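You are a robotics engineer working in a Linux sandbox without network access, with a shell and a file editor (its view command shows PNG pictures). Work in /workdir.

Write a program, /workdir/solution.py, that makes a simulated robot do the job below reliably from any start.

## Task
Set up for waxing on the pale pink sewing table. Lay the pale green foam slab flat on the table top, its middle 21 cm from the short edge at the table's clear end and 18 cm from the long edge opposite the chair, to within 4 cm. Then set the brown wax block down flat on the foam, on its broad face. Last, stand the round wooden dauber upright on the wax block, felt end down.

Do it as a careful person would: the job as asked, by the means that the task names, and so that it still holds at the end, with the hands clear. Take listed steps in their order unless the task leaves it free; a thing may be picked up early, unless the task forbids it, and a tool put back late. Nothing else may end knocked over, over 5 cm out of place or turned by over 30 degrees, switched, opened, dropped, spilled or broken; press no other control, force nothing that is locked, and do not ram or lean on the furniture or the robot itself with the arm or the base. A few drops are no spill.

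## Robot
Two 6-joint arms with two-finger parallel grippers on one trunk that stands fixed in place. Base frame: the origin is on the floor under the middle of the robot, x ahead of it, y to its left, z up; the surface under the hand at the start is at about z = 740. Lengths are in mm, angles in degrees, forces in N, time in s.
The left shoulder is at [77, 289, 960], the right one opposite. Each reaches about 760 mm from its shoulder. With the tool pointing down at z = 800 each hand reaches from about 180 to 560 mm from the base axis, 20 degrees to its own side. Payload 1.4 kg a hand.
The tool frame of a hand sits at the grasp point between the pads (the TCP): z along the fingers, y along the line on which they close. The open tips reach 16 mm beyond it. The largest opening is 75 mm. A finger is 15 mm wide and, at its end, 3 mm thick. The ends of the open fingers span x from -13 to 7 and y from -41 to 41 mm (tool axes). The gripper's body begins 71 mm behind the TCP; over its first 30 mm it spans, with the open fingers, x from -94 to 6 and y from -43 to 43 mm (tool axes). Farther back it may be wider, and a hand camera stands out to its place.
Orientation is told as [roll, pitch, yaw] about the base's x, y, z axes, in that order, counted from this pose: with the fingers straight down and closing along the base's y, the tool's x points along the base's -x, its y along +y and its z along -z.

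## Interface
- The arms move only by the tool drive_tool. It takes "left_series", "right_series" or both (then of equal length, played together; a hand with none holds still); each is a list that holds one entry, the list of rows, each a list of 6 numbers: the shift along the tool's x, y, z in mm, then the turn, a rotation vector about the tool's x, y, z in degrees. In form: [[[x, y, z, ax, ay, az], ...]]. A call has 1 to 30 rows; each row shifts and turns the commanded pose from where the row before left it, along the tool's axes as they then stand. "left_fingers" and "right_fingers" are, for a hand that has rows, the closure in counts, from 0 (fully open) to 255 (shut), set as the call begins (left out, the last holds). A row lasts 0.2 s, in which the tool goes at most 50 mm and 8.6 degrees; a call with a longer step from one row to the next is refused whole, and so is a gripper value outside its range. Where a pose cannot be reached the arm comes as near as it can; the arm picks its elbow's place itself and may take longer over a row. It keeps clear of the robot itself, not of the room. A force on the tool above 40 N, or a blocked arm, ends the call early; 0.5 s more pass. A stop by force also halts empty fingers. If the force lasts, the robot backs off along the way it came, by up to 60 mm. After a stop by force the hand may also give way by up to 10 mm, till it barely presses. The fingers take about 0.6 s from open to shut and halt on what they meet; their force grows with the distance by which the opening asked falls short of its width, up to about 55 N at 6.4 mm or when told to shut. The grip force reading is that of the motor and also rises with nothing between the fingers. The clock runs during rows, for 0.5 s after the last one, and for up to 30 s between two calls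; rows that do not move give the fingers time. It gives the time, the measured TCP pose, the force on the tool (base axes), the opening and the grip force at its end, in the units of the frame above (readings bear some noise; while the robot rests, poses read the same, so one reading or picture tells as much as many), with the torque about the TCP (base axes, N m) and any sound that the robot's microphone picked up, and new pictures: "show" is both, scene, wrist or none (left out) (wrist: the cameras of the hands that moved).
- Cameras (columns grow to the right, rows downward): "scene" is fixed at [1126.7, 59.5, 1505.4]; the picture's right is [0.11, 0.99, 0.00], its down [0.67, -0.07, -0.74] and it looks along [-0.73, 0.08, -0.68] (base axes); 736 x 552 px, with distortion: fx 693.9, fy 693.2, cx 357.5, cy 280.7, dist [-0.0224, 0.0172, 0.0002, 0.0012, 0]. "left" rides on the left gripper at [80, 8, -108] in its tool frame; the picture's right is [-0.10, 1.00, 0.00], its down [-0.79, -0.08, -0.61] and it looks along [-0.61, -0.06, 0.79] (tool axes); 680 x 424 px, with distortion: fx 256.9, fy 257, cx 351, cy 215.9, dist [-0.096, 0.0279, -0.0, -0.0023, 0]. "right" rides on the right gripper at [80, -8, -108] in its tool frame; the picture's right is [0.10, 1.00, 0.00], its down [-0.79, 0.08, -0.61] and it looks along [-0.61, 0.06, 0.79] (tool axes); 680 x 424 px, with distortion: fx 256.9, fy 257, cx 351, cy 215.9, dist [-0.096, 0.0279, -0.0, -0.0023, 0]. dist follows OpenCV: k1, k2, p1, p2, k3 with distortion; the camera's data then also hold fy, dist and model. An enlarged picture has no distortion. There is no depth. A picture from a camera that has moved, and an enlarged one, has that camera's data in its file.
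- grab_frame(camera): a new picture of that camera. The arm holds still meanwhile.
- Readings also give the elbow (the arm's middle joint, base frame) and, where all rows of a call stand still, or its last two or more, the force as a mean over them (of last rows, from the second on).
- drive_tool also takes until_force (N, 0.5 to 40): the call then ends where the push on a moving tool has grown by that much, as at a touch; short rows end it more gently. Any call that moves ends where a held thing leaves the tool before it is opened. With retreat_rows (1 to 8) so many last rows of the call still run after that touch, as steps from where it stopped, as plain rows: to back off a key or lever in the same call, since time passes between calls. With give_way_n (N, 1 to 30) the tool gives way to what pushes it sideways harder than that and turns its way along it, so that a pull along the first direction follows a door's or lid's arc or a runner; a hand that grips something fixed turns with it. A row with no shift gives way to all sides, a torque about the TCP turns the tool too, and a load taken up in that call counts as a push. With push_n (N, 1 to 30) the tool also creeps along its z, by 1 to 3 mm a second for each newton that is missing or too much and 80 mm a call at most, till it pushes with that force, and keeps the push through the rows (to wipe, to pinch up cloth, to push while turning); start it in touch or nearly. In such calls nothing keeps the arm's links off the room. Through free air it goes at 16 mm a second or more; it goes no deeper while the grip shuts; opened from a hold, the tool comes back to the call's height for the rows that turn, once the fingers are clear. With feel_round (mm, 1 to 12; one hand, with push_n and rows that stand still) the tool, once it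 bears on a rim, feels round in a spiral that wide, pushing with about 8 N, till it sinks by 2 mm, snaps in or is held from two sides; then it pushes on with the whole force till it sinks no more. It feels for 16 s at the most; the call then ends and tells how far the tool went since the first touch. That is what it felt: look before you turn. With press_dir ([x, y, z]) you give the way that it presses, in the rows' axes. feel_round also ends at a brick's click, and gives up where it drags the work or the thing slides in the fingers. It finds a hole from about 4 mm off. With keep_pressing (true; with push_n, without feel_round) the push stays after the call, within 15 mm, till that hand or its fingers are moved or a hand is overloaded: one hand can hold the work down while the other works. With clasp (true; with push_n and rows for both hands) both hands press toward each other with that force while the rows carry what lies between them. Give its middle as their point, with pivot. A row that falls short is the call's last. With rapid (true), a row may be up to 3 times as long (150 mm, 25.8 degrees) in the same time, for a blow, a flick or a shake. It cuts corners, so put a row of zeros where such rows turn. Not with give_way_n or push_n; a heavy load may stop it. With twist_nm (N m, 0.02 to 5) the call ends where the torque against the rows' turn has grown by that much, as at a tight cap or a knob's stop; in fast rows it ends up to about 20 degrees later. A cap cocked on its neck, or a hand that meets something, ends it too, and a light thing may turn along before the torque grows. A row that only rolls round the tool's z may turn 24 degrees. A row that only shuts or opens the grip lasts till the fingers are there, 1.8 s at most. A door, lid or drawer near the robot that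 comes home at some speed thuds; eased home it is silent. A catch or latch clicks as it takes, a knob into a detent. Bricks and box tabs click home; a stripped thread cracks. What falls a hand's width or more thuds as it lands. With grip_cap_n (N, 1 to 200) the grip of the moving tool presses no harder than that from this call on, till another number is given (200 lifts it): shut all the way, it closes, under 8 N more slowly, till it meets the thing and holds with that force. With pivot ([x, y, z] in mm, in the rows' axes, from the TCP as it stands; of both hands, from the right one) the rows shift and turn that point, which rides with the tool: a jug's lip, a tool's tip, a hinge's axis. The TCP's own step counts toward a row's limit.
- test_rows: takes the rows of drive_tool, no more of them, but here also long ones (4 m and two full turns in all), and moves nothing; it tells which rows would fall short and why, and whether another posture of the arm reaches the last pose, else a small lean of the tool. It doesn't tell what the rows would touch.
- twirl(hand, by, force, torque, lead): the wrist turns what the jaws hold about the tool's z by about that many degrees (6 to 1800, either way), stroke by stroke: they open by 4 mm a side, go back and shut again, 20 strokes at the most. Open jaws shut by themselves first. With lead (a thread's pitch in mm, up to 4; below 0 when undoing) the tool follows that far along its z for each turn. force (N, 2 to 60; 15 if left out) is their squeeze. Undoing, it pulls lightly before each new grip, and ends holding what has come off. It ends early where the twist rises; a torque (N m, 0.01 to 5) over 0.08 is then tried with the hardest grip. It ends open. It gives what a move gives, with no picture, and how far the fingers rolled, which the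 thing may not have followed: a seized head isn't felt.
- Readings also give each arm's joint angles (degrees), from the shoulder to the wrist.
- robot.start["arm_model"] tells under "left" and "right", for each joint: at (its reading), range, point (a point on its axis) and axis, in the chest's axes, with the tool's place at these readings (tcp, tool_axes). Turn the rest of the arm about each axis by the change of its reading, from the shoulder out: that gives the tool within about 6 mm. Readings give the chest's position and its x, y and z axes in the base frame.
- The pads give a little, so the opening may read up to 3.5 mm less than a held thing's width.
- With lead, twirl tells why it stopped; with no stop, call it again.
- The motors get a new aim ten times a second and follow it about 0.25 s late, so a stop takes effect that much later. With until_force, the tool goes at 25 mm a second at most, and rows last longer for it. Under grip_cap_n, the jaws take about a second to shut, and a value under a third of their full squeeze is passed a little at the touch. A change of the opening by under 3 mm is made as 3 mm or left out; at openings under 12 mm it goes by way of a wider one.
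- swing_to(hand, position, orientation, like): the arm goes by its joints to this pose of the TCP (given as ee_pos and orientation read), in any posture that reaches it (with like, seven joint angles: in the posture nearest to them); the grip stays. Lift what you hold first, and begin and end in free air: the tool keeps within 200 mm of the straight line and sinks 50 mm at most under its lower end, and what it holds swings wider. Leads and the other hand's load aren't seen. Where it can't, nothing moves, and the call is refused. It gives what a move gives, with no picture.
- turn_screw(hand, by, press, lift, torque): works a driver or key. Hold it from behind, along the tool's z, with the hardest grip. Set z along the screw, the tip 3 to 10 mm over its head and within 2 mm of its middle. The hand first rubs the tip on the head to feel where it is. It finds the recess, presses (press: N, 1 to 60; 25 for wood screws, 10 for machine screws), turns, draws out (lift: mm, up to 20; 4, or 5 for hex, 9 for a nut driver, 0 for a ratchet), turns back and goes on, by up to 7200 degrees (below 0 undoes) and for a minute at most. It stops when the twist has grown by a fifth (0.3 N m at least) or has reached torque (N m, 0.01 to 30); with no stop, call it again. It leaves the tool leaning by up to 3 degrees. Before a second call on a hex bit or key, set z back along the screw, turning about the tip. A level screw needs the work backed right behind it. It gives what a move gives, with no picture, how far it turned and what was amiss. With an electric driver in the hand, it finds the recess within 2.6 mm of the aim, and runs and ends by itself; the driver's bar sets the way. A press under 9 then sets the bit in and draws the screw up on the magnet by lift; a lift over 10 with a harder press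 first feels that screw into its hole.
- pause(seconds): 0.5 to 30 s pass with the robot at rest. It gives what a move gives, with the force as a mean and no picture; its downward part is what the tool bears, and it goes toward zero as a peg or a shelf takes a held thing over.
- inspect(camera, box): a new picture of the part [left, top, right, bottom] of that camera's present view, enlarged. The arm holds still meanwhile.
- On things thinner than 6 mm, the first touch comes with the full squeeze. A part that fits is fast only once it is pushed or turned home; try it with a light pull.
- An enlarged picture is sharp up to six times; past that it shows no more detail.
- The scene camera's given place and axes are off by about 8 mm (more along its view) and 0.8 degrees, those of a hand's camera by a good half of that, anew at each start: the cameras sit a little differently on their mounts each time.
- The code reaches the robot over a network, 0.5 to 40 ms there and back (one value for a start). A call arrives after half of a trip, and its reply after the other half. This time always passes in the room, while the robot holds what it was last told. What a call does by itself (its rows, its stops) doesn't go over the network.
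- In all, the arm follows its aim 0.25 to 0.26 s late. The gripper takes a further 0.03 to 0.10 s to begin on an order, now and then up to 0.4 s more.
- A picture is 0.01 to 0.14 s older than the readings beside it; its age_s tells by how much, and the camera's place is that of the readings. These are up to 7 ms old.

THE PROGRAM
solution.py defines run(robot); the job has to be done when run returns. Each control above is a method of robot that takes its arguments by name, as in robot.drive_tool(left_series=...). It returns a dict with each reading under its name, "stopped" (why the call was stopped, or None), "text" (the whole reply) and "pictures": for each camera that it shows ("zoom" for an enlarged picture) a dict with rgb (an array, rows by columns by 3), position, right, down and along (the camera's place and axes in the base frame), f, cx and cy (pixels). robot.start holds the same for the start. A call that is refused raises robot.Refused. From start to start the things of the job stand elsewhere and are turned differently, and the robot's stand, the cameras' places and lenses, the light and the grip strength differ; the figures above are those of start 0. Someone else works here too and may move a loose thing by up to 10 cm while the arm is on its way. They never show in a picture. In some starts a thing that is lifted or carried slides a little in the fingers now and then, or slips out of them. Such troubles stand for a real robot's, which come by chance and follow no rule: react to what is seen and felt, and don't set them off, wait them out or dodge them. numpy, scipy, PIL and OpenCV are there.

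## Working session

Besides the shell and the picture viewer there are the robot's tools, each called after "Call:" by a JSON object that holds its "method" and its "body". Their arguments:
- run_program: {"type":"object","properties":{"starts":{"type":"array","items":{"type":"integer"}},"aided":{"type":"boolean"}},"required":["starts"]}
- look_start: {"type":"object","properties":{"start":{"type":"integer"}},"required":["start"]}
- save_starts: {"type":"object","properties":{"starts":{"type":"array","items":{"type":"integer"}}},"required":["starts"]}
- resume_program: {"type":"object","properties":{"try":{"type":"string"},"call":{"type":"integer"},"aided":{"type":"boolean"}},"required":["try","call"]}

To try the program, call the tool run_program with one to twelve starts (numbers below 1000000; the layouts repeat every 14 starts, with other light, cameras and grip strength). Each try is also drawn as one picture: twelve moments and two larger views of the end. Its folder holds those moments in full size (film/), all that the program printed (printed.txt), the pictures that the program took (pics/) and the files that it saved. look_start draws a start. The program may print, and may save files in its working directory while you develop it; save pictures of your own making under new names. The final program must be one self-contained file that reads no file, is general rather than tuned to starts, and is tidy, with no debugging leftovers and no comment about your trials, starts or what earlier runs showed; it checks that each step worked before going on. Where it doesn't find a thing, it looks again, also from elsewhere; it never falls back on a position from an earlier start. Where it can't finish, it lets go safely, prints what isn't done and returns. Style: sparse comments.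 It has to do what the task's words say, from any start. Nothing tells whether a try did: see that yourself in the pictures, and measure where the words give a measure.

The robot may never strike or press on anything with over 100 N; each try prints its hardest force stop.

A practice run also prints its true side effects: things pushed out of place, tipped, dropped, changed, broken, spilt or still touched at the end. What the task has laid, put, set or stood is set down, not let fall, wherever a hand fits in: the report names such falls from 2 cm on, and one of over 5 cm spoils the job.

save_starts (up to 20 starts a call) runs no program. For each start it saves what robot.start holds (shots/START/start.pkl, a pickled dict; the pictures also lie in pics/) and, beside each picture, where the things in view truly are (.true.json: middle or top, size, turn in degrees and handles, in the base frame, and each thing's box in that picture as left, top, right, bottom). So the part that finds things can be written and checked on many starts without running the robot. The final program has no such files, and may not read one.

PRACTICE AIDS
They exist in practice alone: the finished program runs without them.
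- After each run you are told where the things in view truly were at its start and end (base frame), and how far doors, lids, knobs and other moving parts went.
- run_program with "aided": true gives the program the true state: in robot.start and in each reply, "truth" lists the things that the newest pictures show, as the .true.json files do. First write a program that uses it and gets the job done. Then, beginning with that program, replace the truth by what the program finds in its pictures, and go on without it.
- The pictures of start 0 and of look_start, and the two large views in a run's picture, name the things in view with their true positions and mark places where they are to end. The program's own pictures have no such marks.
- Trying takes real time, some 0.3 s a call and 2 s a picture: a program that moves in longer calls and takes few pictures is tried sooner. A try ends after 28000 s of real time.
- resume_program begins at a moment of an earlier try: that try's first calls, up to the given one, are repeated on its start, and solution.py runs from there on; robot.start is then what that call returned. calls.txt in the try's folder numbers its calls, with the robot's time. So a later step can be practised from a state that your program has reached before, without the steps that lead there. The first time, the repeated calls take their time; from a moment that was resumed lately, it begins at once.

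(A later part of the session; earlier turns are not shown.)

```bash
cd /workdir && cat src/c_vision.py
```

```text
class Table:
    """The table's clear end: where it stands, and where the foam is to lie."""

    STEP = 4.0
    CORNER = np.array([-150.0, -700.0])
    CELLS = 350
    NORMALS = unit(np.diff(OUTLINE, axis=0)) @ np.array([[0.0, 1.0], [-1.0, 0.0]])

    def __init__(self, pictures):
        """Match the outline to the bright-to-dark edges of the pictures, seen from above."""
        cells = np.indices((self.CELLS, self.CELLS)).reshape(2, -1).T * self.STEP + self.CORNER
        points = np.c_[cells, np.full(len(cells), TOP)]
        slopes = sum(picture.slopes(points, self.CELLS) for picture in pictures)
        slopes = (slopes / np.maximum(1, norm(slopes, axis=-1, keepdims=True))).astype(np.float32)
        _, yaw, _ = max(self.match(slopes, yaw, 2.5) for yaw in np.arange(0, 360, 2.0))
        self.fit, yaw, origin = max(self.match(slopes, yaw + d, 0.8) for d in np.arange(-2, 2.1, 0.25))
        self.pose = frame([*origin, TOP], about(Z, yaw))
        inward = [FROM_BACK_EDGE, FROM_SHORT_EDGE]
        self.goal = carry(self.pose, np.r_[np.linalg.solve(self.NORMALS[:2], inward), 0])[0]

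    def match(self, slopes, yaw, blur):
        rotation = about(Z, yaw)[:2, :2]
        edges = np.array([np.linspace(a, b, 150)[12:-12] for a, b in zip(OUTLINE, OUTLINE[1:])])
        edges = edges @ rotation.T / self.STEP
        low = np.floor(edges.min((0, 1))) - 1
        cells = np.round(edges - low).astype(int)
        pattern = np.zeros((*cells.max((0, 1)) + 2, 2), np.float32)
        for edge, normal in zip(cells, self.NORMALS @ rotation.T):
            pattern[edge[:, 0], edge[:, 1]] = normal
        pad = 100
        padded = np.pad(slopes, [(pad, pad), (pad, pad), (0, 0)])
        score = cv2.GaussianBlur(cv2.matchTemplate(padded, pattern, cv2.TM_CCORR), (0, 0), blur)
        best = np.unravel_index(score.argmax(), score.shape)
        origin = (np.array(best) - pad - low) * self.STEP + self.CORNER
        return float(score.max()), float(yaw), tuple(origin)

    def inset(self, points):
        """Distances inward from each of the three edges."""
        local = ((points - self.pose[:3, 3]) @ self.pose[:3, :3])[..., :2]
        return local @ self.NORMALS.T - (OUTLINE[:3] * self.NORMALS).sum(1)

    def spots(self, step, margin):
        points = carry(self.pose, grid(np.arange(0, 590, step), np.arange(-610, 0, step), [0]))
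        return points[self.inset(points).min(1) > margin]

    def machine_distance(self, points):
        return box_distance(points, self.pose @ frame(MACHINE_MIDDLE), MACHINE_SIZE)


def camera_pose(shot):
    axes = np.array([shot["right"], shot["down"], shot["along"]], float).T
    return frame(shot["position"], turn(turn_vector(axes)))


class Picture:
    """An undistorted picture whose colours are taken relative to the table top's."""

    PAD = 40

    def __init__(self, shot, camera, table_points):
        rgb = cv2.GaussianBlur(np.asarray(shot["rgb"], np.float32), (0, 0), 0.6)
        self.camera, self.f = camera, shot["f"]
        self.centre = np.array([shot["cx"], shot["cy"]]) + self.PAD
        lens = np.array([[self.f, 0, shot["cx"]], [0, shot.get("fy", self.f), shot["cy"]], [0, 0, 1]])
        plain = np.array([[self.f, 0, self.centre[0]], [0, self.f, self.centre[1]], [0, 0, 1]])
        height, width = rgb.shape[:2]
        size = (width + 2 * self.PAD, height + 2 * self.PAD)
        distortion = np.array(shot.get("dist", np.zeros(5)), float)
        u, v = cv2.initUndistortRectifyMap(lens, distortion, None, plain, size, cv2.CV_32FC1)
        self.valid = (u >= 0) & (u <= width - 1) & (v >= 0) & (v <= height - 1)
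        raw = cv2.remap(rgb, u, v, cv2.INTER_LINEAR, borderMode=cv2.BORDER_REPLICATE) + 1
        white = np.percentile(rgb[::2, ::2], 99.9, axis=(0, 1)) + 1
        self.glare = raw[..., 0] > 0.97 * white[0]
        table = self.table_colour(raw, table_points)
        # Where the table would be overexposed, it is white instead of pink.
        level = raw[..., 2:] / table[2]
        self.rgb = raw * level / np.minimum(level * table, white)
        red, green, blue = np.moveaxis(self.rgb, -1, 0)
        self.hidden = ~self.valid | (green < 0.42)
        self.tint = {"green": green - red, "brown": red - blue}
        self.pale = {"green": green - red > 0.025, "brown": red - blue > 0.05}
        least = np.where(level[..., 0] * table[0] > white[0], 0.035, 0.065)
        masks = {"green": (green - red > np.maximum(least * green, 0.03)) & (green > 0.3)
                 & (red > 0.75 * green) & (abs(blue / green - 0.93) < 0.1) & ~self.glare,
                 "brown": (red - blue > np.maximum(0.2 * red, 0.07)) & (green < 0.925 * red)}
        self.masks = {colour: cv2.morphologyEx((mask & self.valid).astype(np.uint8), cv2.MORPH_OPEN,
                                               np.ones((3, 3))) > 0 for colour, mask in masks.items()}

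    def table_colour(self, raw, points):
        pixels = self.project(points)
        pixels = pixels[self.sample(self.valid, pixels) > 0.9].astype(int)
        v, u = pixels.T[::-1] if len(pixels) > 15 else np.nonzero(self.valid)
        lit = raw[v, u, 1] >= 0.7 * np.percentile(raw[v, u, 1], 80)
        colours = raw[v, u][lit & ~self.glare[v, u]]
        if len(colours) < 0.15 * lit.sum():
            colours = raw[self.valid & ~self.glare]
        hue = np.median(colours / colours[:, 2:], axis=0)
        return np.median(raw[v, u, 2][lit]) * hue

    def project(self, points):
        local = (points - self.camera[:3, 3]) @ self.camera[:3, :3]
        return self.centre + self.f * local[..., :2] / np.maximum(local[..., 2:], 5.0)

    def rays(self, pixels):
        flat = (pixels - self.centre) / self.f
        return np.c_[flat, np.ones(len(flat))] @ self.camera[:3, :3].T

    @staticmethod
    def sample(image, pixels):
        return map_coordinates(image, [pixels[..., 1], pixels[..., 0]], np.float32, order=1)

    def slopes(self, points, cells):
        """The brightness gradient over a square grid of points on the table's plane."""
        pixels = self.project(points).reshape(cells, cells, 2)
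        level = self.sample(self.rgb[..., 2], pixels)
        seen = cv2.erode((self.sample(self.valid, pixels) > 0.9).astype(np.uint8), np.ones((5, 5)))
        seen &= cv2.dilate(level, np.ones((5, 5))) > 0.6
        slopes = np.dstack(np.gradient(cv2.GaussianBlur(level, (0, 0), 0.7))) / 0.06
        return seen[..., None] * slopes / np.maximum(1, norm(slopes, axis=-1, keepdims=True))

    def hull(self, points):
        pixels = self.project(points)
        return pixels[cv2.convexHull(pixels.astype(np.float32), returnPoints=False)[:, 0]]

    def silhouette(self, pose, parts):
        """The mask of convex parts, and the share of them that lies on the canvas."""
        mask = np.zeros(self.valid.shape, np.uint8)
        canvas = np.float32([[0, 0], [1, 0], [1, 1], [0, 1]]) * np.float32(mask.shape[::-1])
        shown = whole = 1e-6
        for part in parts:
            if carry(inv(self.camera) @ pose, part)[:, 2].min() < 8:
                return np.zeros(mask.shape, bool), 0.0
            hull = self.hull(carry(pose, part)).astype(np.float32)
            cv2.fillConvexPoly(mask, np.round(hull * 16).astype(np.int32), 1, shift=4)
            shown += cv2.intersectConvexConvex(hull, canvas)[0]
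            whole += cv2.contourArea(hull)
        return mask > 0, shown / whole

    def outside(self, pose, parts, pixels):
        """Signed distances of pixels from the outline of convex parts."""
        distances = [np.full(len(pixels), np.inf)]
        for part in parts:
            hull = self.hull(carry(pose, part))
            normals = unit(np.roll(hull, -1, 0) - hull)[:, ::-1] * [1, -1]
            distances.append((pixels @ normals.T - (hull * normals).sum(1)).max(1))
        return np.min(distances, axis=0)

    def drop_edge_band(self, table):
        """The table's wooden edge is as brown as the wax; treat it as unknown ground."""
        v, u = np.nonzero(self.masks["brown"])
        eye, rays = self.camera[:3, 3], self.rays(np.c_[u, v])
        start = table.inset(eye)
        with np.errstate(divide="ignore", invalid="ignore"):
            depth = -start / (table.inset(eye + rays) - start)
            height = eye[2] + depth * rays[:, 2:]
        band = np.zeros(self.valid.shape, np.uint8)
        band[v, u] = ((start < 0) & (depth > 0) & (height < TOP + 1)).any(1)
        band = (cv2.dilate(band, np.ones((7, 7))) > 0) & self.masks["brown"]
        self.masks["brown"] &= ~band
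        self.hidden |= band

    def rim(self, blob, colour, hidden):
        """Sub-pixel outline points of a blob, and which of them border on open background."""
        contours = cv2.findContours(blob.astype(np.uint8), cv2.RETR_EXTERNAL, cv2.CHAIN_APPROX_NONE)[0]
        contours = [contour[:, 0].astype(float) for contour in contours]
        points = np.vstack(contours)
        normals = np.vstack([unit(np.roll(c, -3, 0) - np.roll(c, 3, 0))[:, ::-1] * [-1, 1]
                             for c in contours])
        stride = len(points) // 160 + 1
        points, normals = points[::stride], normals[::stride]
        across = points[:, None] + normals[:, None] * np.arange(-3, 4.1, 0.5)[:, None]
        profile = self.sample(self.tint[colour], across)
        inner, outer = profile[:, :4].max(1, keepdims=True), profile[:, -3:].mean(1, keepdims=True)
        filled = np.clip(2 * (profile - outer) / np.maximum(inner - outer, 1e-3) - 0.5, 0, 1)
        filled[:, :2] = 1
        free = (self.sample(hidden, across[:, -3:]).max(1) < 0.3) & (outer < 0.5 * inner)[:, 0]
        shift = np.where(free, 0.5 * filled.sum(1) - 2.9, -1.0)
        return points + normals * shift[:, None], free

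    def fingertip(self, expected):
        """The pixel of a dark fingertip near the expected one, if it stands out cleanly."""
        left, top = np.round(expected).astype(int) - [30, 34]
        patch = self.rgb[top:top + 80, left:left + 60, 0]
        patch = cv2.resize(patch, None, fx=4, fy=4, interpolation=cv2.INTER_CUBIC)
        dark = patch < (np.percentile(patch[-60:], 10) + np.median(patch[:160])) / 2
        labels = cv2.connectedComponents(dark.astype(np.uint8))[1]
        if not labels[-1].any():
            return None
        v, u = np.nonzero(labels == np.bincount(labels[-1][labels[-1] > 0]).argmax())
        v, first = v - v.min(), v.min()
        widths = np.array([(v == row).sum() for row in (12, 32, 64)]) / 4
        if first < 8 or (abs(widths - [7.5, 12.5, 20.5]) > [2, 3, 5]).any():
            return None
        return np.array([left + (u[v < 6].mean() + 0.5) / 4 - 0.5, top + first / 4 - 0.5])


class Thing:
    """A thing's shape, and what is known of its pose."""

    def __init__(self, name, colour, size, parts, stances, give, felt=()):
        self.name, self.colour, self.size = name, colour, np.array(size, float)
        self.parts, self.felt, self.stances, self.give = parts, list(felt), stances, give
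        self.round = size[0] == size[1]
        self.cloud = lathe((19, -33), (18, -15), (16, 0), (16, 15), (16, 27), (6, 33)) \
            if self.round else box_cloud(size, 12)
        self.pose = None
        self.fresh = False
        self.settled = False

    @property
    def middle(self):
        return self.pose[:3, 3]

    @property
    def up(self):
        """The direction of the thing that is to point upward."""
        axis = self.pose[:3, 2]
        return axis if self.round or axis[2] > 0 else -axis

    @property
    def tilt(self):
        return np.degrees(np.arccos(np.clip(self.up[2], -1, 1)))

    @property
    def foot(self):
        return carry(self.pose, self.cloud)[:, 2].min()

    @property
    def top(self):
        return self.middle[2] + self.size[2] / 2

    def depth(self, rotation):
        """How far the thing reaches below its middle when turned so."""
        return -(rotation[..., 2, :] @ self.cloud.T).min(-1)

    def distance(self, points):
        if not self.round:
            return box_distance(points, self.pose, self.size)
        local = (points - self.middle) @ self.pose[:3, :3]
        return box_distance(norm(local[..., :2], axis=-1)[..., None] * X + local * Z, np.eye(4), self.size)

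    def covers(self, point, margin=0.0):
        """Whether a point lies over the thing's level top, by a margin."""
        local = (np.r_[point[:2], self.middle[2]] - self.middle) @ self.pose[:3, :3]
        return self.tilt < 20 and bool((abs(local[:2]) < self.size[:2] / 2 - margin).all())

    def like(self, pose, other):
        """Of the poses that look the same as this one, the nearest to the other."""
        if self.round:
            return frame(pose[:3, 3], aligning(other[:3, 2], pose[:3, 2]) @ other[:3, :3])
        twins = [pose @ np.diag([a, b, a * b, 1]) for a, b in grid((1, -1), (1, -1))]
        return max(twins, key=lambda twin: (twin * other)[:3, :3].sum())


def make_things():
    flat = about(Z, np.arange(0, 180, 15))
    edgewise = np.vstack([flat @ about(X, 90), flat @ about(Y, 90)])
    lying = about(Z, np.arange(0, 360, 20)) @ about(Y, 93)
    wood = [lathe((17.9, -21.5), (17.9, -15.3), (8.7, -8.7)), lathe((8.7, -9), (8.7, 7)),
            lathe((8.7, 6.2), (15.8, 17.2), (15.8, 27.1), (9.5, 29.9), (1, 32))]
    return (Thing("foam slab", "green", [220, 92, 22], [rounded_box([220.5, 92.5, 22], 3.5)], flat, 1.2),
            Thing("wax block", "brown", [70, 45, 22], [rounded_box([69.4, 44.7, 22], 3.7)],
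                  np.vstack([flat, edgewise]), 0.5),
            Thing("dauber", "brown", [38, 38, 66], wood,
                  np.vstack([[np.eye(3)], lying]), 0.5, [lathe((19, -33), (19, -21))]))


class Sighting:
    """A thing's shape fitted to the outline of its colour in one picture."""

    def __init__(self, picture, thing, guess, taken):
        self.picture, self.thing, self.pose = picture, thing, guess
        self.mask = picture.masks[thing.colour] & ~taken
        self.hidden = (picture.hidden & ~self.mask) | taken
        self.unclear = self.hidden | picture.glare | picture.pale[thing.colour]
        self.slack = self.strain = self.richness = np.inf
        self.rate()

    def rate(self):
        picture, thing = self.picture, self.thing
        self.shape, shown = picture.silhouette(self.pose, thing.parts)
        area = self.shape.sum()
        self.overlap = self.visible = 0.0
        if area < 40:
            return
        left, top, width, height = cv2.boundingRect(self.shape.astype(np.uint8))
        pad = int(0.4 * np.sqrt(area))
        self.window = np.s_[max(top - pad, 0):top + height + pad, max(left - pad, 0):left + width + pad]
        shape, mask = self.shape[self.window], self.mask[self.window]
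        labels = cv2.connectedComponents(mask.astype(np.uint8))[1]
        self.blob = np.isin(labels, np.unique(labels[shape & mask]))
        exposed = shape & (mask | ~self.unclear[self.window])
        spill = self.blob & ~shape & ~picture.silhouette(self.pose, thing.felt)[0][self.window]
        self.visible = shown * exposed.sum() / area
        self.overlap = (shape & mask).sum() / max(exposed.sum() + spill.sum(), 1)

    def beyond(self, pose, rim):
        """How far rim points lie outside the outline. Felt is white or, once waxed, brown."""
        felt = np.maximum(self.picture.outside(pose, self.thing.felt, rim), 0)
        return np.minimum(self.picture.outside(pose, self.thing.parts, rim), felt)

    def refine(self, spread):
        """Fit the pose; spread is a square root of the covariance of the guess."""
        guess, thing, picture = self.pose, self.thing, self.picture
        prior, step = inv(spread), np.zeros(6)
        for scales in ((30, 20, 12, 8, 5, 3), (3, 2, 1.5, 1, 1, 1)):
            if self.overlap < 0.05:
                return self
            blob = np.zeros_like(self.mask)
            blob[self.window] = self.blob
            rim, free = picture.rim(blob, thing.colour, self.hidden)
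            noise = np.hypot(0.6, thing.give * 0.5 * picture.f / norm(offset(guess, picture.camera)[:3]))
            trust = np.sqrt(min(1.0, 25 / len(rim))) / noise
            for scale in scales:
                trials = nudged(guess, step + 0.02 * np.vstack([np.zeros(6), np.eye(6)]))
                misfit, *others = [self.beyond(trial, rim) for trial in trials]
                weight = trust * (free | (misfit > 0)) / np.hypot(1, misfit / (scale * noise))
                slope = (np.array(others) - misfit).T / 0.02 * weight[:, None]
                change = -np.linalg.solve(slope.T @ slope + prior.T @ prior,
                                          slope.T @ (misfit * weight) + prior.T @ prior @ step)
                step = step + change
            self.pose = nudged(guess, step)
            self.rate()
        # The outline may lie a little in or out all round; that must not count as depth.
        basis, root = np.linalg.qr(np.vstack([np.c_[weight, slope], np.diag([1 / 0.5] + [1e-6] * 6)]))
        basis, root = basis[:-7, 1:], root[1:, 1:]
        floor = root * thing.give * np.array([1, 1, 1, 1.2, 1.2, 1.2])
        whiten = inv(np.linalg.cholesky(np.eye(6) + floor @ floor.T))
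        self.root = whiten @ root
        self.rest = whiten @ (basis.T @ (misfit * weight) + root @ change)
        self.strain = norm(prior @ step)
        self.slack = np.average(np.minimum(abs(misfit) / noise, 3), weights=(free | (misfit > 0)) + 1e-3)
        red, _, blue = picture.rgb[self.shape & self.mask].T
        self.richness = np.median(1 - blue / red) if len(red) else 0.0
        return self

    def good(self, visible):
        if self.thing.round and self.pose[2, 2] > 0.95 and self.pose[2, 3] > TOP + 48:
            # Standing on the wax, little but the knob shows against another colour.
            visible *= 0.4
        return (self.overlap > 0.78 and self.visible > visible and self.slack < 1.1
                and self.strain < 3.5 and (self.richness < 0.5 or not self.thing.round))

    @property
    def merit(self):
        up = self.pose[2, 2] if self.thing.round else abs(self.pose[2, 2])
        return self.overlap - 0.15 * self.slack - 0.01 * self.strain - 0.04 * (up < 0.9)

    def misfit(self, camera, pose):
        """How badly a camera pose and a pose of the thing explain this sighting, in sigmas."""
        seen = self.picture.camera @ inv(camera) @ pose
        return self.root @ offset(seen, self.thing.like(self.pose, seen)) + self.rest
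```

```bash
cd /workdir && cat src/d_world.py
```

```text
class World:
    """One Kalman filter over the cameras' errors, the joints' errors and the things' poses."""

    JOINT_ERROR = [1.0, 2.0, 2.0, 2.5, 1.6, 3.5]
    MOUNT_ERROR = [4.5, 4.5, 5.5, 0.5, 0.5, 0.5]
    BACKLASH = 0.17
    TIP = np.array([5.0, 39.7, 16.0])

    def __init__(self, robot, arms, things):
        self.robot, self.arms, self.things = robot, arms, things
        blocks = {"scene": [12.0] * 3 + [0.7] * 3}
        for name in arms:
            blocks[name, "joints"] = self.JOINT_ERROR
            blocks[name, "backlash"] = [self.BACKLASH] * 6
            blocks[name, "mount"] = self.MOUNT_ERROR
        blocks.update({thing: [1.0] * 6 for thing in things})
        self.part = {key: slice(6 * i, 6 * i + 6) for i, key in enumerate(blocks)}
        self.cov = np.diag(np.concatenate(list(blocks.values())) ** 2)
        self.state = np.zeros(len(self.cov))
        self.scene = camera_pose(robot.start["pictures"]["scene"])
        self.last_q = {name: arm.q_read for name, arm in arms.items()}
        self.tips_seen = dict.fromkeys(product(arms, (-1, 1)), 0)
        self.table = None
        self.shots = []
        self.held = self.holder = self.in_hand = self.last_shot = None
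        for name, arm in arms.items():
            joints, truth = self.part[name, "joints"], arm.pose
            self.accept(self.solve(lambda s: offset(arm.forward(arm.q_read + s[joints]), truth)[:3] / 6,
                                   [(name, "joints")]))

    def camera(self, name, state, q_read=None):
        if name == "scene":
            return nudged(self.scene, state[self.part["scene"]])
        arm = self.arms[name]
        q = (arm.q_read if q_read is None else q_read) + self.joint_error(name, state)
        return arm.forward(q) @ nudged(arm.mount, state[self.part[name, "mount"]])

    def joint_error(self, name, state):
        return state[self.part[name, "joints"]] + state[self.part[name, "backlash"]]

    @staticmethod
    def camera_keys(name):
        return ["scene"] if name == "scene" else [(name, k) for k in ("joints", "backlash", "mount")]

    def slope(self, function, state, keys):
        value = function(state)
        slope = np.zeros((len(value), len(state)))
        for i in np.r_[tuple(self.part[key] for key in keys)]:
            trial = state.copy()
            trial[i] += 0.01
            slope[:, i] = (function(trial) - value) / 0.01
        return value, slope

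    def solve(self, misfit, keys):
        """An iterated Kalman update: the new state and covariance, and how surprising it was."""
        state = self.state
        for _ in range(3):
            value, slope = self.slope(misfit, state, keys)
            news = slope @ (state - self.state) - value
            weight = inv(slope @ self.cov @ slope.T + np.eye(len(value)))
            gain = self.cov @ slope.T @ weight
            state = self.state + gain @ news
        cov = self.cov - gain @ slope @ self.cov
        return state, (cov + cov.T) / 2, news @ weight @ news

    def accept(self, update):
        self.state, self.cov, _ = update
        for thing in self.things:
            if thing.pose is not None:
                thing.pose = nudged(thing.pose, self.state[self.part[thing]])
            self.state[self.part[thing]] = 0
        for name, arm in self.arms.items():
            arm.error = self.joint_error(name, self.state)

    def reset(self, thing, pose, spread):
        part = self.part[thing]
        self.cov[part, :] = self.cov[:, part] = 0
        self.cov[part, part] = np.diag(np.square(spread))
        thing.pose, thing.settled = pose, True

    def take(self, thing, arm, in_hand):
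        self.held, self.holder, self.in_hand = thing, arm, in_hand

    def release(self):
        """The held thing is expected on whatever lies under it."""
        thing, pose = self.held, self.holder.pose @ self.in_hand
        pose[2, 3] = self.level_under(thing, pose[:3, 3]) + thing.depth(pose[:3, :3])
        thing.pose, thing.settled = pose, False
        self.held = self.holder = None

    def forget(self, thing):
        thing.pose, thing.settled = None, False

    def age_backlash(self, name):
        """What was learnt of a joint's backlash fades as that joint moves."""
        q, part = self.arms[name].q_read, self.part[name, "backlash"]
        keep = np.exp(-abs(q - self.last_q[name]).max() / 30)
        self.last_q[name] = q
        self.state[part] *= keep
        self.cov[part, :] *= keep
        self.cov[:, part] *= keep
        self.cov[part, part] += (1 - keep ** 2) * self.BACKLASH ** 2 * np.eye(6)

    def picture(self, name, shot, q_read=None):
        camera, foam = self.camera(name, self.state, q_read), self.things[0]
        ground = grid(range(300, 650, 15), range(-150, 250, 15), [TOP])
        if self.table:
            ground = self.table.spots(15, 30)
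        if foam.pose is not None:
            sight_lines = np.linspace(ground, ground + (camera[:3, 3] - ground) * 22 / (camera[2, 3] - TOP), 5)
            ground = ground[foam.distance(sight_lines).min(0) > 15]
        return Picture(shot, camera, ground)

    def remember(self, name, shot):
        self.shots.append((name, shot, self.arms[name].q_read if name in self.arms else None))

    def locate_table(self):
        self.table = Table([self.picture(*shot) for shot in self.shots])

    def see_fingertips(self, name, picture):
        arm, part = self.arms[name], self.part[name, "mount"]
        for side in (-1, 1):
            tip = self.TIP * [1, side, 1] + side * Y * (arm.gap - OPEN) / 2

            def pixel(state):
                local = carry(inv(nudged(arm.mount, state[part])), tip)[0]
                return picture.centre + picture.f * local[:2] / local[2]

            seen = picture.fingertip(pixel(self.state)) if self.tips_seen[name, side] < 4 else None
            if seen is not None:
                update = self.solve(lambda s: (pixel(s) - seen) / 1.0, [(name, "mount")])
                if update[2] < 14:
                    self.accept(update)
                    self.tips_seen[name, side] += 1

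    def bearers(self, thing):
        return [b for b in self.things[:self.things.index(thing)] if b.pose is not None and b is not self.held]

    def level_under(self, thing, point):
        """The height of what would bear the thing at this point."""
        return max([TOP] + [b.top for b in self.bearers(thing) if b.covers(point)])

    def search(self, picture, thing, taken, spread):
        """Fit the thing, in any way that it can rest, to the blobs of its colour on the table."""
        mask = (picture.masks[thing.colour] & ~taken).astype(np.uint8)
        _, _, stats, middles = cv2.connectedComponentsWithStats(mask)
        eye, guesses = picture.camera[:3, 3], []
        levels = [TOP] + [b.top for b in self.bearers(thing)]
        for area, ray in zip(stats[1:, cv2.CC_STAT_AREA], picture.rays(middles[1:])):
            for level, rotation in product(levels, thing.stances):
                depth = (level + thing.depth(rotation) - eye[2]) / min(ray[2], -1e-3)
                point = eye + depth * ray
                share = area * (depth / picture.f) ** 2 / norm(ray) / thing.size.prod() ** (2 / 3)
                inset = self.table.inset(point)
                near = thing.pose is None or norm(point - thing.middle) < 180
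                if (near and ray[2] < -0.2 and 0.2 < share < 4 and inset.min() > -40 and inset[1] < 620
                        and abs(self.level_under(thing, point) - level) < 5):
                    guesses.append(Sighting(picture, thing, frame(point, rotation), taken))
        guesses.sort(key=lambda s: -s.overlap * min(s.visible, 0.7))
        upright = [s for s in guesses if s.pose[2, 2] > 0.9]
        return [s.refine(spread) for s in upright[:3] + [s for s in guesses if s not in upright][:4]
                if s.overlap > 0.3]

    def sight(self, picture, thing, others, doubt):
        """The best fit of the thing in a picture, given the poses of the other brown things."""
        taken = np.zeros(picture.valid.shape, np.uint8)
        for other, pose in others.items():
            taken |= picture.silhouette(pose, other.parts + other.felt)[0]
        taken = (cv2.dilate(taken, np.ones((5, 5))) > 0) & ~picture.masks["green"]
        if thing is self.held:
            if thing.colour == "green":
                return None
            tool = self.holder.pose
            axes = block_diag(tool[:3, :3], tool[:3, :3])
            sighting = Sighting(picture, thing, tool @ self.in_hand, taken)
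            sighting.refine(axes * [6, 1, 6, 1.5, 8, 1.5])
            return sighting if sighting.good(0.3) else None
        spread = np.diag(np.hypot([60, 60, 4, 4, 4, 40], doubt))
        found = []
        if thing.pose is not None:
            found = [Sighting(picture, thing, thing.pose, taken).refine(spread)]
            if found[0].good(0.35) and found[0].merit > 0.8:
                return found[0]
        found += self.search(picture, thing, taken, spread)
        if thing.round:
            for wax, pose in others.items():
                found.append(Sighting(picture, thing, frame(pose[:3, 3] + 44 * Z), taken).refine(spread))
                found = [s for s in found if box_distance(carry(s.pose, thing.cloud), pose, wax.size).min() > -9]
        return max((s for s in found if s.good(0.55)), key=lambda s: s.merit, default=None)

    def fuse(self, name, sighting):
        """Add a sighting to the filter; one that does not fit means that the thing has moved."""
        thing = sighting.thing
        keys = self.camera_keys(name) + [thing]

        def misfit(state):
            return sighting.misfit(self.camera(name, state), nudged(thing.pose, state[self.part[thing]]))

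        if thing.settled:
            update = self.solve(misfit, keys)
            if update[2] < 25:
                self.accept(update)
                return True
        visible, merit = (0.8, 0.8) if thing.settled else (0.55, 0.72)
        if not sighting.good(visible) or sighting.merit < merit:
            return False
        pose = self.camera(name, self.state) @ inv(sighting.picture.camera) @ sighting.pose
        stance = max(thing.stances, key=lambda s: (thing.like(pose, frame(Z, s))[2, :3] @ s[2]))
        twin = thing.like(pose, frame(Z, stance))
        rotation = aligning(twin[:3, :3] @ stance[2], Z) @ twin[:3, :3]
        level = self.level_under(thing, pose[:3, 3])
        firm = [0.5, 0.4, 0.4] if level == TOP else [1.0, 0.7, 0.7]
        self.reset(thing, frame(np.r_[pose[:2, 3], level + thing.depth(rotation)], rotation),
                   [100, 100, *firm, 40])
        update = self.solve(misfit, keys)
        if update[2] > 14:
            self.reset(thing, pose, [100, 100, 8, 15, 15, 40])
            update = self.solve(misfit, keys)
        self.accept(update)
        return True

    def look(self, name, shot=None):
        """Take in a picture from one camera; returns the things that it showed."""
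        self.last_shot = shot = shot or self.robot.grab_frame(camera=name)["pictures"][name]
        arm = self.arms.get(name)
        if arm:
            self.age_backlash(name)
        picture = self.picture(name, shot)
        if arm:
            if not self.held:
                self.see_fingertips(name, picture)
            picture.camera = self.camera(name, self.state)
            fingers = picture.silhouette(arm.pose, [finger_cloud(arm.gap, side) for side in (-1, 1)])[0]
            picture.hidden |= fingers & (picture.rgb[..., 1] < 0.6)
        picture.drop_edge_band(self.table)
        if self.held:
            self.held.pose = self.holder.pose @ self.in_hand
        slope = self.slope(lambda s: offset(self.camera(name, s), picture.camera), self.state,
                           self.camera_keys(name))[1]
        doubt = np.sqrt(np.diag(slope @ self.cov @ slope.T))
        doubt[:3] += 3 * doubt[3:].max()

        poses = {t: t.pose for t in self.things if t.pose is not None}
        sightings = {}
        for thing in self.things[:0:-1] * 2 + self.things[:1]:
            others = {t: pose for t, pose in poses.items() if t is not thing and t.colour == "brown"}
            sightings[thing] = self.sight(picture, thing, others, doubt)
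            if sightings[thing]:
                poses[thing] = sightings[thing].pose
        seen = set()
        for thing in self.things:
            sighting = sightings[thing]
            if sighting and thing is self.held and arm is self.holder:
                self.in_hand = inv(sighting.picture.camera @ inv(self.camera(name, self.state))
                                   @ arm.pose) @ sighting.pose
                seen.add(thing)
            elif sighting and thing is not self.held and self.fuse(name, sighting):
                thing.fresh = True
                seen.add(thing)
        return seen
```

```bash
cd /workdir && cat src/e_plan.py
```

```text
Plan = namedtuple("Plan", "arm thing targets grip")


class Planner:
    """Chooses grips, placings, views and routes that an arm can reach and that touch nothing."""

    BITE = 21.0
    STAND_OFF = 60.0
    YAWS = about(Z, np.arange(-180, 180, 15))

    def __init__(self, world):
        self.world = world
        self.foam, self.wax, self.dauber = world.things
        self.opening = {self.foam: OPEN, self.wax: 70.0, self.dauber: 62.0}

    def gaps(self, points, skip):
        """The least distance of each set of points from each obstacle; the table comes first."""
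        gaps = [points[..., 2] - TOP, self.world.table.machine_distance(points) - 30, points[..., 0] - 160]
        gaps += [thing.distance(points) for thing in self.world.things
                 if thing.pose is not None and thing not in skip and thing is not self.world.held]
        return np.min(gaps, axis=-1)

    def strain(self, arm, poses, gap, skip):
        """A cost for working at these tool poses; infinite where the arm cannot."""
        around = [poses, poses @ frame(-self.STAND_OFF * Z), shifted(poses, 45 * Z)]
        room = arm.room(arm.inverse(np.array(around))).min(0)
        cost = np.where(room > 1, np.maximum(20 - room, 0) ** 2 / 60, np.inf)
        able = np.isfinite(cost)
        if able.any():
            points = carry(poses[able], hand_cloud(gap))
            tightness = (np.maximum(22 - self.gaps(points, skip)[1:], 0) ** 2).sum(0) / 50
            # The foam gives way, so a finger may brush it if nothing else will do.
            height, *gaps = self.gaps(points, [self.foam, *skip])
            cost[able] += np.where((height > -3) & (np.min(gaps, axis=0) > 1), tightness, np.inf)
        return cost

    def grips(self, thing):
        """The tool poses in which the fingers can take the thing, and a cost for each."""
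        axes = thing.pose[:3, :3].T
        leans, best, floor = np.arange(-20, 46, 5), 0, thing.foot + 5
        if thing is self.foam:
            # Too wide for the jaws anywhere but across a corner.
            corners = grid((-1, 1), (-1, 1))
            inward = -unit(corners @ axes[:2])
            closings = np.cross(thing.up, inward)
            spots = carry(thing.pose, np.c_[corners, -np.ones(4)] * thing.size / 2) + self.BITE * inward
            anchor, leans, best, floor = [1, 0, 16], leans[leans >= 20], 40, TOP + 3
        elif thing.round:
            closings = self.YAWS @ Y if thing.tilt < 30 else unit(np.cross([Z, -Z], thing.up))
            spots, anchor = thing.middle + 22 * thing.up, [-6, 0, -2]
        else:
            closings = np.outer([1, -1], axes[1] if abs(axes[1, 2]) < 0.7 else axes[2])
            spots, anchor = thing.middle, [-4, 0, 8]
        rotations = np.array([hand_axes(closings, lean) for lean in leans])
        poses = frame(spots - rotations @ anchor, rotations).reshape(-1, 4, 4)
        lowest = carry(poses, finger_cloud(0, 1))[..., 2].min(-1)
        poses[:, 2, 3] += np.maximum(floor - lowest, 0)
        return poses, np.repeat(abs(leans - best) / 15, len(closings))

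    def standing(self, thing, points, rotation=None):
        """Poses of the thing set down at points, in every heading."""
        if rotation is None:
            rotation = aligning(thing.up, Z) @ thing.pose[:3, :3]
        points = np.reshape(points, (-1, 1, 3)) + thing.depth(rotation) * Z
        return frame(points, self.YAWS @ rotation).reshape(-1, 4, 4)

    def stacked(self, thing):
        """The poses in which the thing may end."""
        if thing is self.foam:
            return self.standing(thing, self.world.table.goal)
        support = self.foam if thing is self.wax else self.wax
        return self.standing(thing, np.r_[support.middle[:2], support.top])

    def aside(self, thing, rotation=None, least=0.0):
        """A function that gives poses on the bare table, just out of the foam's way."""
        table = self.world.table
        spots = table.spots(45, 70)
        moved, off = norm(spots - thing.middle, axis=1), norm(spots - table.goal, axis=1)
        free = (off > 165) & (moved > least) & (self.gaps(spots[:, None] + 10 * Z, [thing])[1:].min(0) > 70)
        spots = spots[free][np.argsort((moved + 1.5 * off)[free])[:14]]
        return lambda: self.standing(thing, spots, rotation)

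    def swung(self, thing):
        """The same for the lying dauber, its knob toward the robot so that it can be stood up."""
        poses = self.aside(thing, thing.pose[:3, :3])()
        return lambda: poses[(poses[:, :2, 2] * unit(poses[:, :2, 3])).sum(1) < -0.85]

    def placer(self, thing, targets, skip=()):
        """A function that gives the cheapest tool pose, and its cost, for setting the thing down."""
        points = carry(targets, thing.cloud)
        level = points[..., 2].min(initial=np.inf)
        skip = [thing, *skip, *(other for other in self.world.things if other.pose is not None
                                and carry(other.pose, other.cloud)[:, 2].max() < level + 6)]
        gap = self.gaps(points, skip)[1:].min(0)
        roomy = gap > (18 if thing is self.foam else 4)
        targets, crowding = targets[roomy], np.maximum(45 - gap[roomy], 0) ** 2 / 100

        def placing(arm, grip):
            if not len(targets):
                return np.inf, None
            poses = targets @ inv(thing.pose) @ grip
            change = offset(poses, grip)
            cost = crowding + norm(change[:, :3], axis=1) / 100 + abs(change[:, 5]) / 40
            cost += self.strain(arm, poses, self.opening[thing], skip)
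            return cost.min(), poses[cost.argmin()]

        return placing

    def plan(self, thing, targets, skip=()):
        """The cheapest way of taking the thing to one of the poses that targets() gives, if any."""
        placing = self.placer(thing, targets(), skip)
        grips, liking = self.grips(thing)
        options = []
        for arm in self.world.arms.values():
            cost = liking + self.strain(arm, grips, self.opening[thing], [thing, *skip])
            for i in np.argsort(cost)[:min(np.isfinite(cost).sum(), 50)]:
                options.append((cost[i] + placing(arm, grips[i])[0], Plan(arm, thing, targets, grips[i])))
        cost, plan = min(options, key=lambda option: option[0], default=(np.inf, None))
        return plan if np.isfinite(cost) else None

    def bulk(self, arm):
        """The hand and its load, in the tool's frame. The foam hangs down from its pinched corner."""
        world = self.world
        if arm is not world.holder:
            return hand_cloud(arm.gap)
        load = carry(world.in_hand, world.held.cloud)
        if world.held is self.foam:
            load -= np.outer(12 + 0.15 * norm(load, axis=1), arm.pose[2, :3])
        return np.vstack([hand_cloud(arm.gap), load])

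    def clear(self, arm, goal):
        """Whether a straight move comes no nearer to anything than its ends do."""
        gaps = self.gaps(carry(arm.forward(arm.line(arm.pose, goal)), self.bulk(arm)), ())
        return (gaps.min(1) > np.minimum(gaps[:, [0, -1]].min(1) - 4, 6)).all()

    def route(self, arm, goal):
        """A joint path to a tool pose, no higher than it takes to clear everything."""
        start, held, cloud = arm.pose, self.world.held, self.bulk(arm)
        ends = np.array([start, goal])
        wanted = np.minimum(self.gaps(carry(ends, cloud), ()).min(1) - 3, 15 if held in (self.wax, self.dauber) else 28)
        options = []
        for rise in (None, 0, 15, 30, 50, 80, 120, 170):
            lifts = np.zeros(2) if rise is None else ends[:, 2, 3].max() + rise - ends[:, 2, 3]
            inward = unit((arm.points[0] - ends[:, :3, 3]) * [1, 1, 0])
            first, last = shifted(ends, lifts[:, None] * (Z + 0.15 * inward))
            across = np.linspace(arm.inverse(first), arm.inverse(last), 25)
            path = np.vstack([arm.line(start, first), across, arm.line(last, goal)])
            if arm.room(path).min() > min(arm.room(path[[0, -1]]).min(), 0) - 1:
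                spare = (self.gaps(carry(arm.forward(across), cloud), ()).min(1) - wanted).min()
                options.append((min(spare, 0), path))
                if spare >= 0:
                    break
        spare, path = max(options, key=lambda option: option[0], default=(-np.inf, None))
        if spare < -12:
            raise Setback("no clear way for the hand")
        return path

    def view(self, arm, point, slant, low=0):
        """A tool pose from which the hand's camera sees a point, from one side or straight on."""
        outward = point - arm.points[0]
        heading = np.degrees(np.arctan2(outward[1], outward[0])) + slant
        swing, lean, distance = grid(range(-60, 61, 15), range(-20, 41, 10), (290, 340, 420, 520)).T
        rotations = hand_axes(about(Z, heading + swing) @ Y, lean)
        # The point is kept in the upper part of the picture, clear of the fingers.
        ahead = carry(arm.mount, distance[:, None] * unit(np.array([0, -0.33, 1])))
        poses = frame(point - (rotations @ ahead[..., None])[..., 0], rotations)
        gaps = self.gaps(carry(poses, hand_cloud(OPEN)), ()).min(0)
        able = (arm.room(arm.inverse(poses)) > 6) & (gaps > 45)
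        cost = abs(swing) / 20 + abs(lean - low) / 12 + distance / 40
        return poses[able][cost[able].argmin()] if able.any() else None
```

```bash
cd /workdir && cat src/f_job.py
```

```text
class Job:
    """Looks at what is still to do, does the next step, and looks again."""

    STEPS = 30

    def __init__(self, robot):
        self.arms = {name: Arm(robot, name) for name in ("left", "right")}
        self.foam, self.wax, self.dauber = self.things = make_things()
        self.world = World(robot, self.arms, self.things)
        self.planner = Planner(self.world)
        self.lifts = Counter()
        self.pictures = robot.start["pictures"]
        self.plan = None
        self.grasped = self.snags = 0
        self.lost_at = np.zeros(3)

    def park(self, arm):
        home = frame([300, 1.27 * arm.points[0, 1], TOP + 220], DOWN)
        if norm(offset(home, arm.pose)[:3]) > 40:
            arm.follow(self.planner.route(arm, home), 40)

    def go(self, arm, goal):
        if (abs(offset(goal, arm.pose)) < [45, 45, 45, 8, 8, 8]).all() and self.planner.clear(arm, goal):
            arm.reach(goal, pace=9, within=3.5)
        else:
            self.travel(arm, goal)

    def travel(self, arm, goal):
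        for other in self.arms.values():
            if other is not arm:
                self.park(other)
        arm.follow(self.planner.route(arm, goal), 22 if self.world.held else 36)
        if norm(offset(goal, arm.pose)[:3]) > 25:
            raise Setback("the arm falls short")

    def look_at(self, point, slant=0, low=0, arm=None):
        """Bring a hand's camera to bear on a point; returns the things that it saw."""
        arm = arm or min(self.arms.values(), key=lambda a: norm(point - a.points[0]))
        pose = self.planner.view(arm, point, slant, low)
        if pose is None:
            return set()
        self.travel(arm, pose)
        return self.world.look(arm.name)

    def calibrate(self):
        world = self.world
        for name, shot in self.pictures.items():
            world.remember(name, shot)
        world.locate_table()
        for name in ("scene", *self.arms):
            world.look(name, self.pictures[name])
        world.locate_table()
        middle = np.mean([world.table.goal] + [t.middle for t in self.things if t.pose is not None], axis=0)
        for arm, slant in product(list(self.arms.values())[::-1], (-30, 30)):
            self.look_at(middle, slant, arm=arm)
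            world.remember(arm.name, world.last_shot)
        world.locate_table()

    def doubt(self):
        for thing in self.things:
            thing.fresh = False

    def find(self, thing):
        """Make sure of where a thing is, looking from more and more places."""
        if thing.fresh:
            return True
        world = self.world
        if thing.pose is not None:
            for slant, low in ((0, 20), (45, 30), (-45, 0), (0, 40)):
                if thing in self.look_at(thing.middle, slant, low) or thing in world.look("scene"):
                    return True
            world.forget(thing)
        for slant, spot in product((0, 50), grid((140, 420), (-130, -320, -490), [0])):
            if thing in world.look("scene") or thing in self.look_at(carry(world.table.pose, spot)[0], slant):
                return True
        return False

    def rests_on(self, thing, support, margin=0.0):
        return (thing.pose is not None and support.pose is not None and support.covers(thing.middle, margin)
                and thing.middle[2] > support.top)

    def in_place(self, thing):
        if thing.pose is None or thing is self.world.held or thing.tilt > 9:
            return False
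        if thing is self.foam:
            allowed = 32 if self.rests_on(self.wax, thing) or self.lifts[thing] > 1 else 22
            miss = thing.middle - self.world.table.goal
            return norm(miss[:2]) < allowed and miss[2] < 17 and thing.tilt < 5
        if thing is self.wax:
            return self.rests_on(thing, self.foam, 24)
        return self.rests_on(thing, self.wax, 11)

    def next_plan(self, thing):
        """A move that brings the thing to its place, or that makes way for that."""
        planner = self.planner

        def aside(other, rotation=None):
            return planner.plan(other, planner.aside(other, rotation, 60))

        later = [t for t in self.things[self.things.index(thing) + 1:] if t.pose is not None][::-1]
        for other in later:
            if self.rests_on(other, thing, -5):
                return aside(other)
        if thing is self.wax and thing.tilt > 55:
            # Standing on a narrow face: lean it past its balance and let it settle.
            return aside(thing, about(unit(np.cross(thing.up, Z)), 50) @ thing.pose[:3, :3])
        plan = planner.plan(thing, lambda: planner.stacked(thing))
        for skip in [[other] for other in later] + [later] * (len(later) > 1):
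            if plan is None and planner.plan(thing, lambda: planner.stacked(thing), skip):
                plan = aside(skip[0])
        if plan is None and thing is not self.foam:
            plan = aside(thing)
        if plan is None and thing is self.dauber and thing.tilt > 30:
            plan = planner.plan(thing, planner.swung(thing))
        return plan

    def renewed(self, thing, grip):
        """The same grip on the thing as it is now known to lie."""
        grips = self.planner.grips(thing)[0]
        change = offset(grips, grip)
        if thing.round and thing.tilt < 30:
            change[:, :3] = 0
        grips = grips[(norm(change[:, :3], axis=1) + 2 * norm(change[:, 3:], axis=1)).argmin()]
        if (abs(offset(grips, grip)) > [25, 25, 25, 12, 12, 12]).any():
            raise Setback(f"the {thing.name} has been moved")
        return grips

    def look(self, arm):
        return self.world.look(arm.name) | self.world.look("scene")

    def holding(self):
        arm = self.world.holder
        return arm.gap > self.grasped - 6 and arm.squeeze > 6

    def pick(self, plan):
        arm, thing, _, grip = plan
        world, planner = self.world, self.planner
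        if abs(arm.gap - planner.opening[thing]) > 3:
            arm.fingers(planner.opening[thing])
        # A thing that was lost in the glare and then found again where it was is trusted to be there.
        trusted = norm(thing.middle - self.lost_at) < 8
        for distance in (planner.STAND_OFF, 25):
            self.go(arm, grip @ frame(-distance * Z))
            if thing not in self.look(arm) and not trusted:
                thing.fresh, self.lost_at = False, thing.middle
                raise Setback(f"the {thing.name} is not where it was")
            grip = self.renewed(thing, grip)
        arm.reach(grip, pace=7)
        world.look(arm.name)
        grip = self.renewed(thing, grip)
        if norm(offset(grip, arm.pose)[:3]) > 3.5 and arm.reach(grip, pace=5) > 7:
            raise Setback(f"the hand does not get to the {thing.name}")
        in_hand = inv(arm.pose) @ thing.pose
        if thing is self.foam:
            # The foam squeezes out under the fingers unless their tips are right on the table.
            arm.reach(shifted(grip, -6 * Z), pace=4, tries=1)
            arm.fingers(4)
        else:
            arm.fingers(0, 25)
            in_hand[1, 3] = 0
        least, most = {self.foam: (3, 25), self.wax: (17, 50), self.dauber: (25, 39)}[thing]
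        if not (least < arm.gap < most and arm.squeeze > 9):
            raise Setback(f"the fingers missed the {thing.name}")
        world.take(thing, arm, in_hand)
        self.plan, self.grasped, self.snags = plan, arm.gap, 0
        self.lifts[thing] += 1

    def release_pose(self):
        arm, thing, targets, _ = self.plan
        if not self.holding():
            raise Setback(f"the {thing.name} has slipped out")
        thing.pose = arm.pose @ self.world.in_hand
        cost, pose = self.planner.placer(thing, targets())(arm, arm.pose)
        if not np.isfinite(cost):
            raise Setback(f"there is no room for the {thing.name}")
        return pose

    def place(self):
        arm = self.world.holder
        if not self.snags:
            arm.reach(shifted(arm.pose, 20 * Z), pace=7, tries=1)
            self.world.look(arm.name)
        for height in (35, 12):
            self.go(arm, shifted(self.release_pose(), height * Z))
            self.look(arm)
        pose = self.release_pose()
        if norm(offset(pose, arm.pose)[:2]) > 8:
            raise Setback("the place has shifted")
        if arm.reach(shifted(pose, -2 * Z), pace=4, within=3, tries=2) > 12:
            raise Setback("something is in the way below")
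        self.let_go(arm)

    def let_go(self, arm):
        """Open the fingers, draw them back along their length and see what is left."""
        world = self.world
        opening = self.planner.opening.get(world.held, OPEN)
        if world.held:
            world.release()
        self.doubt()
        arm.fingers(opening)
        arm.follow(arm.line(arm.pose, arm.pose @ frame(-self.planner.STAND_OFF * Z)), 10)
        world.look(arm.name)

    def put_down(self):
        """Lower the held thing onto whatever is under it."""
        world = self.world
        arm, thing = world.holder, world.held
        thing.pose = arm.pose @ world.in_hand
        try:
            arm.reach(shifted(arm.pose, (world.level_under(thing, thing.middle) - thing.foot) * Z), 4, tries=1)
        finally:
            self.let_go(arm)

    def recover(self):
        world = self.world
        if world.held and self.holding():
            self.snags += 1
            if self.snags == 3 and world.held is not self.foam:
                self.plan = self.plan._replace(targets=self.planner.aside(world.held))
            elif self.snags > 4:
                self.put_down()
        elif world.held:
            self.let_go(world.holder)
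        else:
            for arm in self.arms.values():
                if self.planner.gaps(carry(arm.pose, hand_cloud(arm.gap)), ()).min() < 12:
                    self.let_go(arm)

    def undone(self):
        """The first thing that is not seen to be in its place."""
        return next((t for t in self.things if not (self.find(t) and self.in_place(t))), None)

    def step(self):
        """Do the next move; returns False when there is nothing more that can be done."""
        if not self.world.held:
            self.world.look("scene")
            if self.lifts[self.foam] and not self.lifts[self.wax]:
                self.world.locate_table()
            thing = self.undone()
            if thing is None:
                # A last look at it all from the side, with the hands clear.
                self.doubt()
                self.look_at(self.dauber.middle, 30, 30)
                thing = self.undone()
            plan = self.next_plan(thing) if thing and thing.pose is not None else None
            if plan is None:
                return False
            self.pick(plan)
        self.place()
        return True

    def attempt(self, action):
        try:
            return action()
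        except (Setback, self.world.robot.Refused) as setback:
            print("Setback:", setback)
            return None

    def run(self):
        self.attempt(self.calibrate)
        for _ in range(self.STEPS):
            more = self.attempt(self.step)
            if more is None:
                self.attempt(self.recover)
            elif not more:
                break
        if self.world.held:
            self.attempt(self.put_down)
        undone = [thing.name for thing in self.things if not (thing.fresh and self.in_place(thing))]
        print("Not in place: " + ", ".join(undone) if undone else "Done.")


def run(robot):
    Job(robot).run()
```

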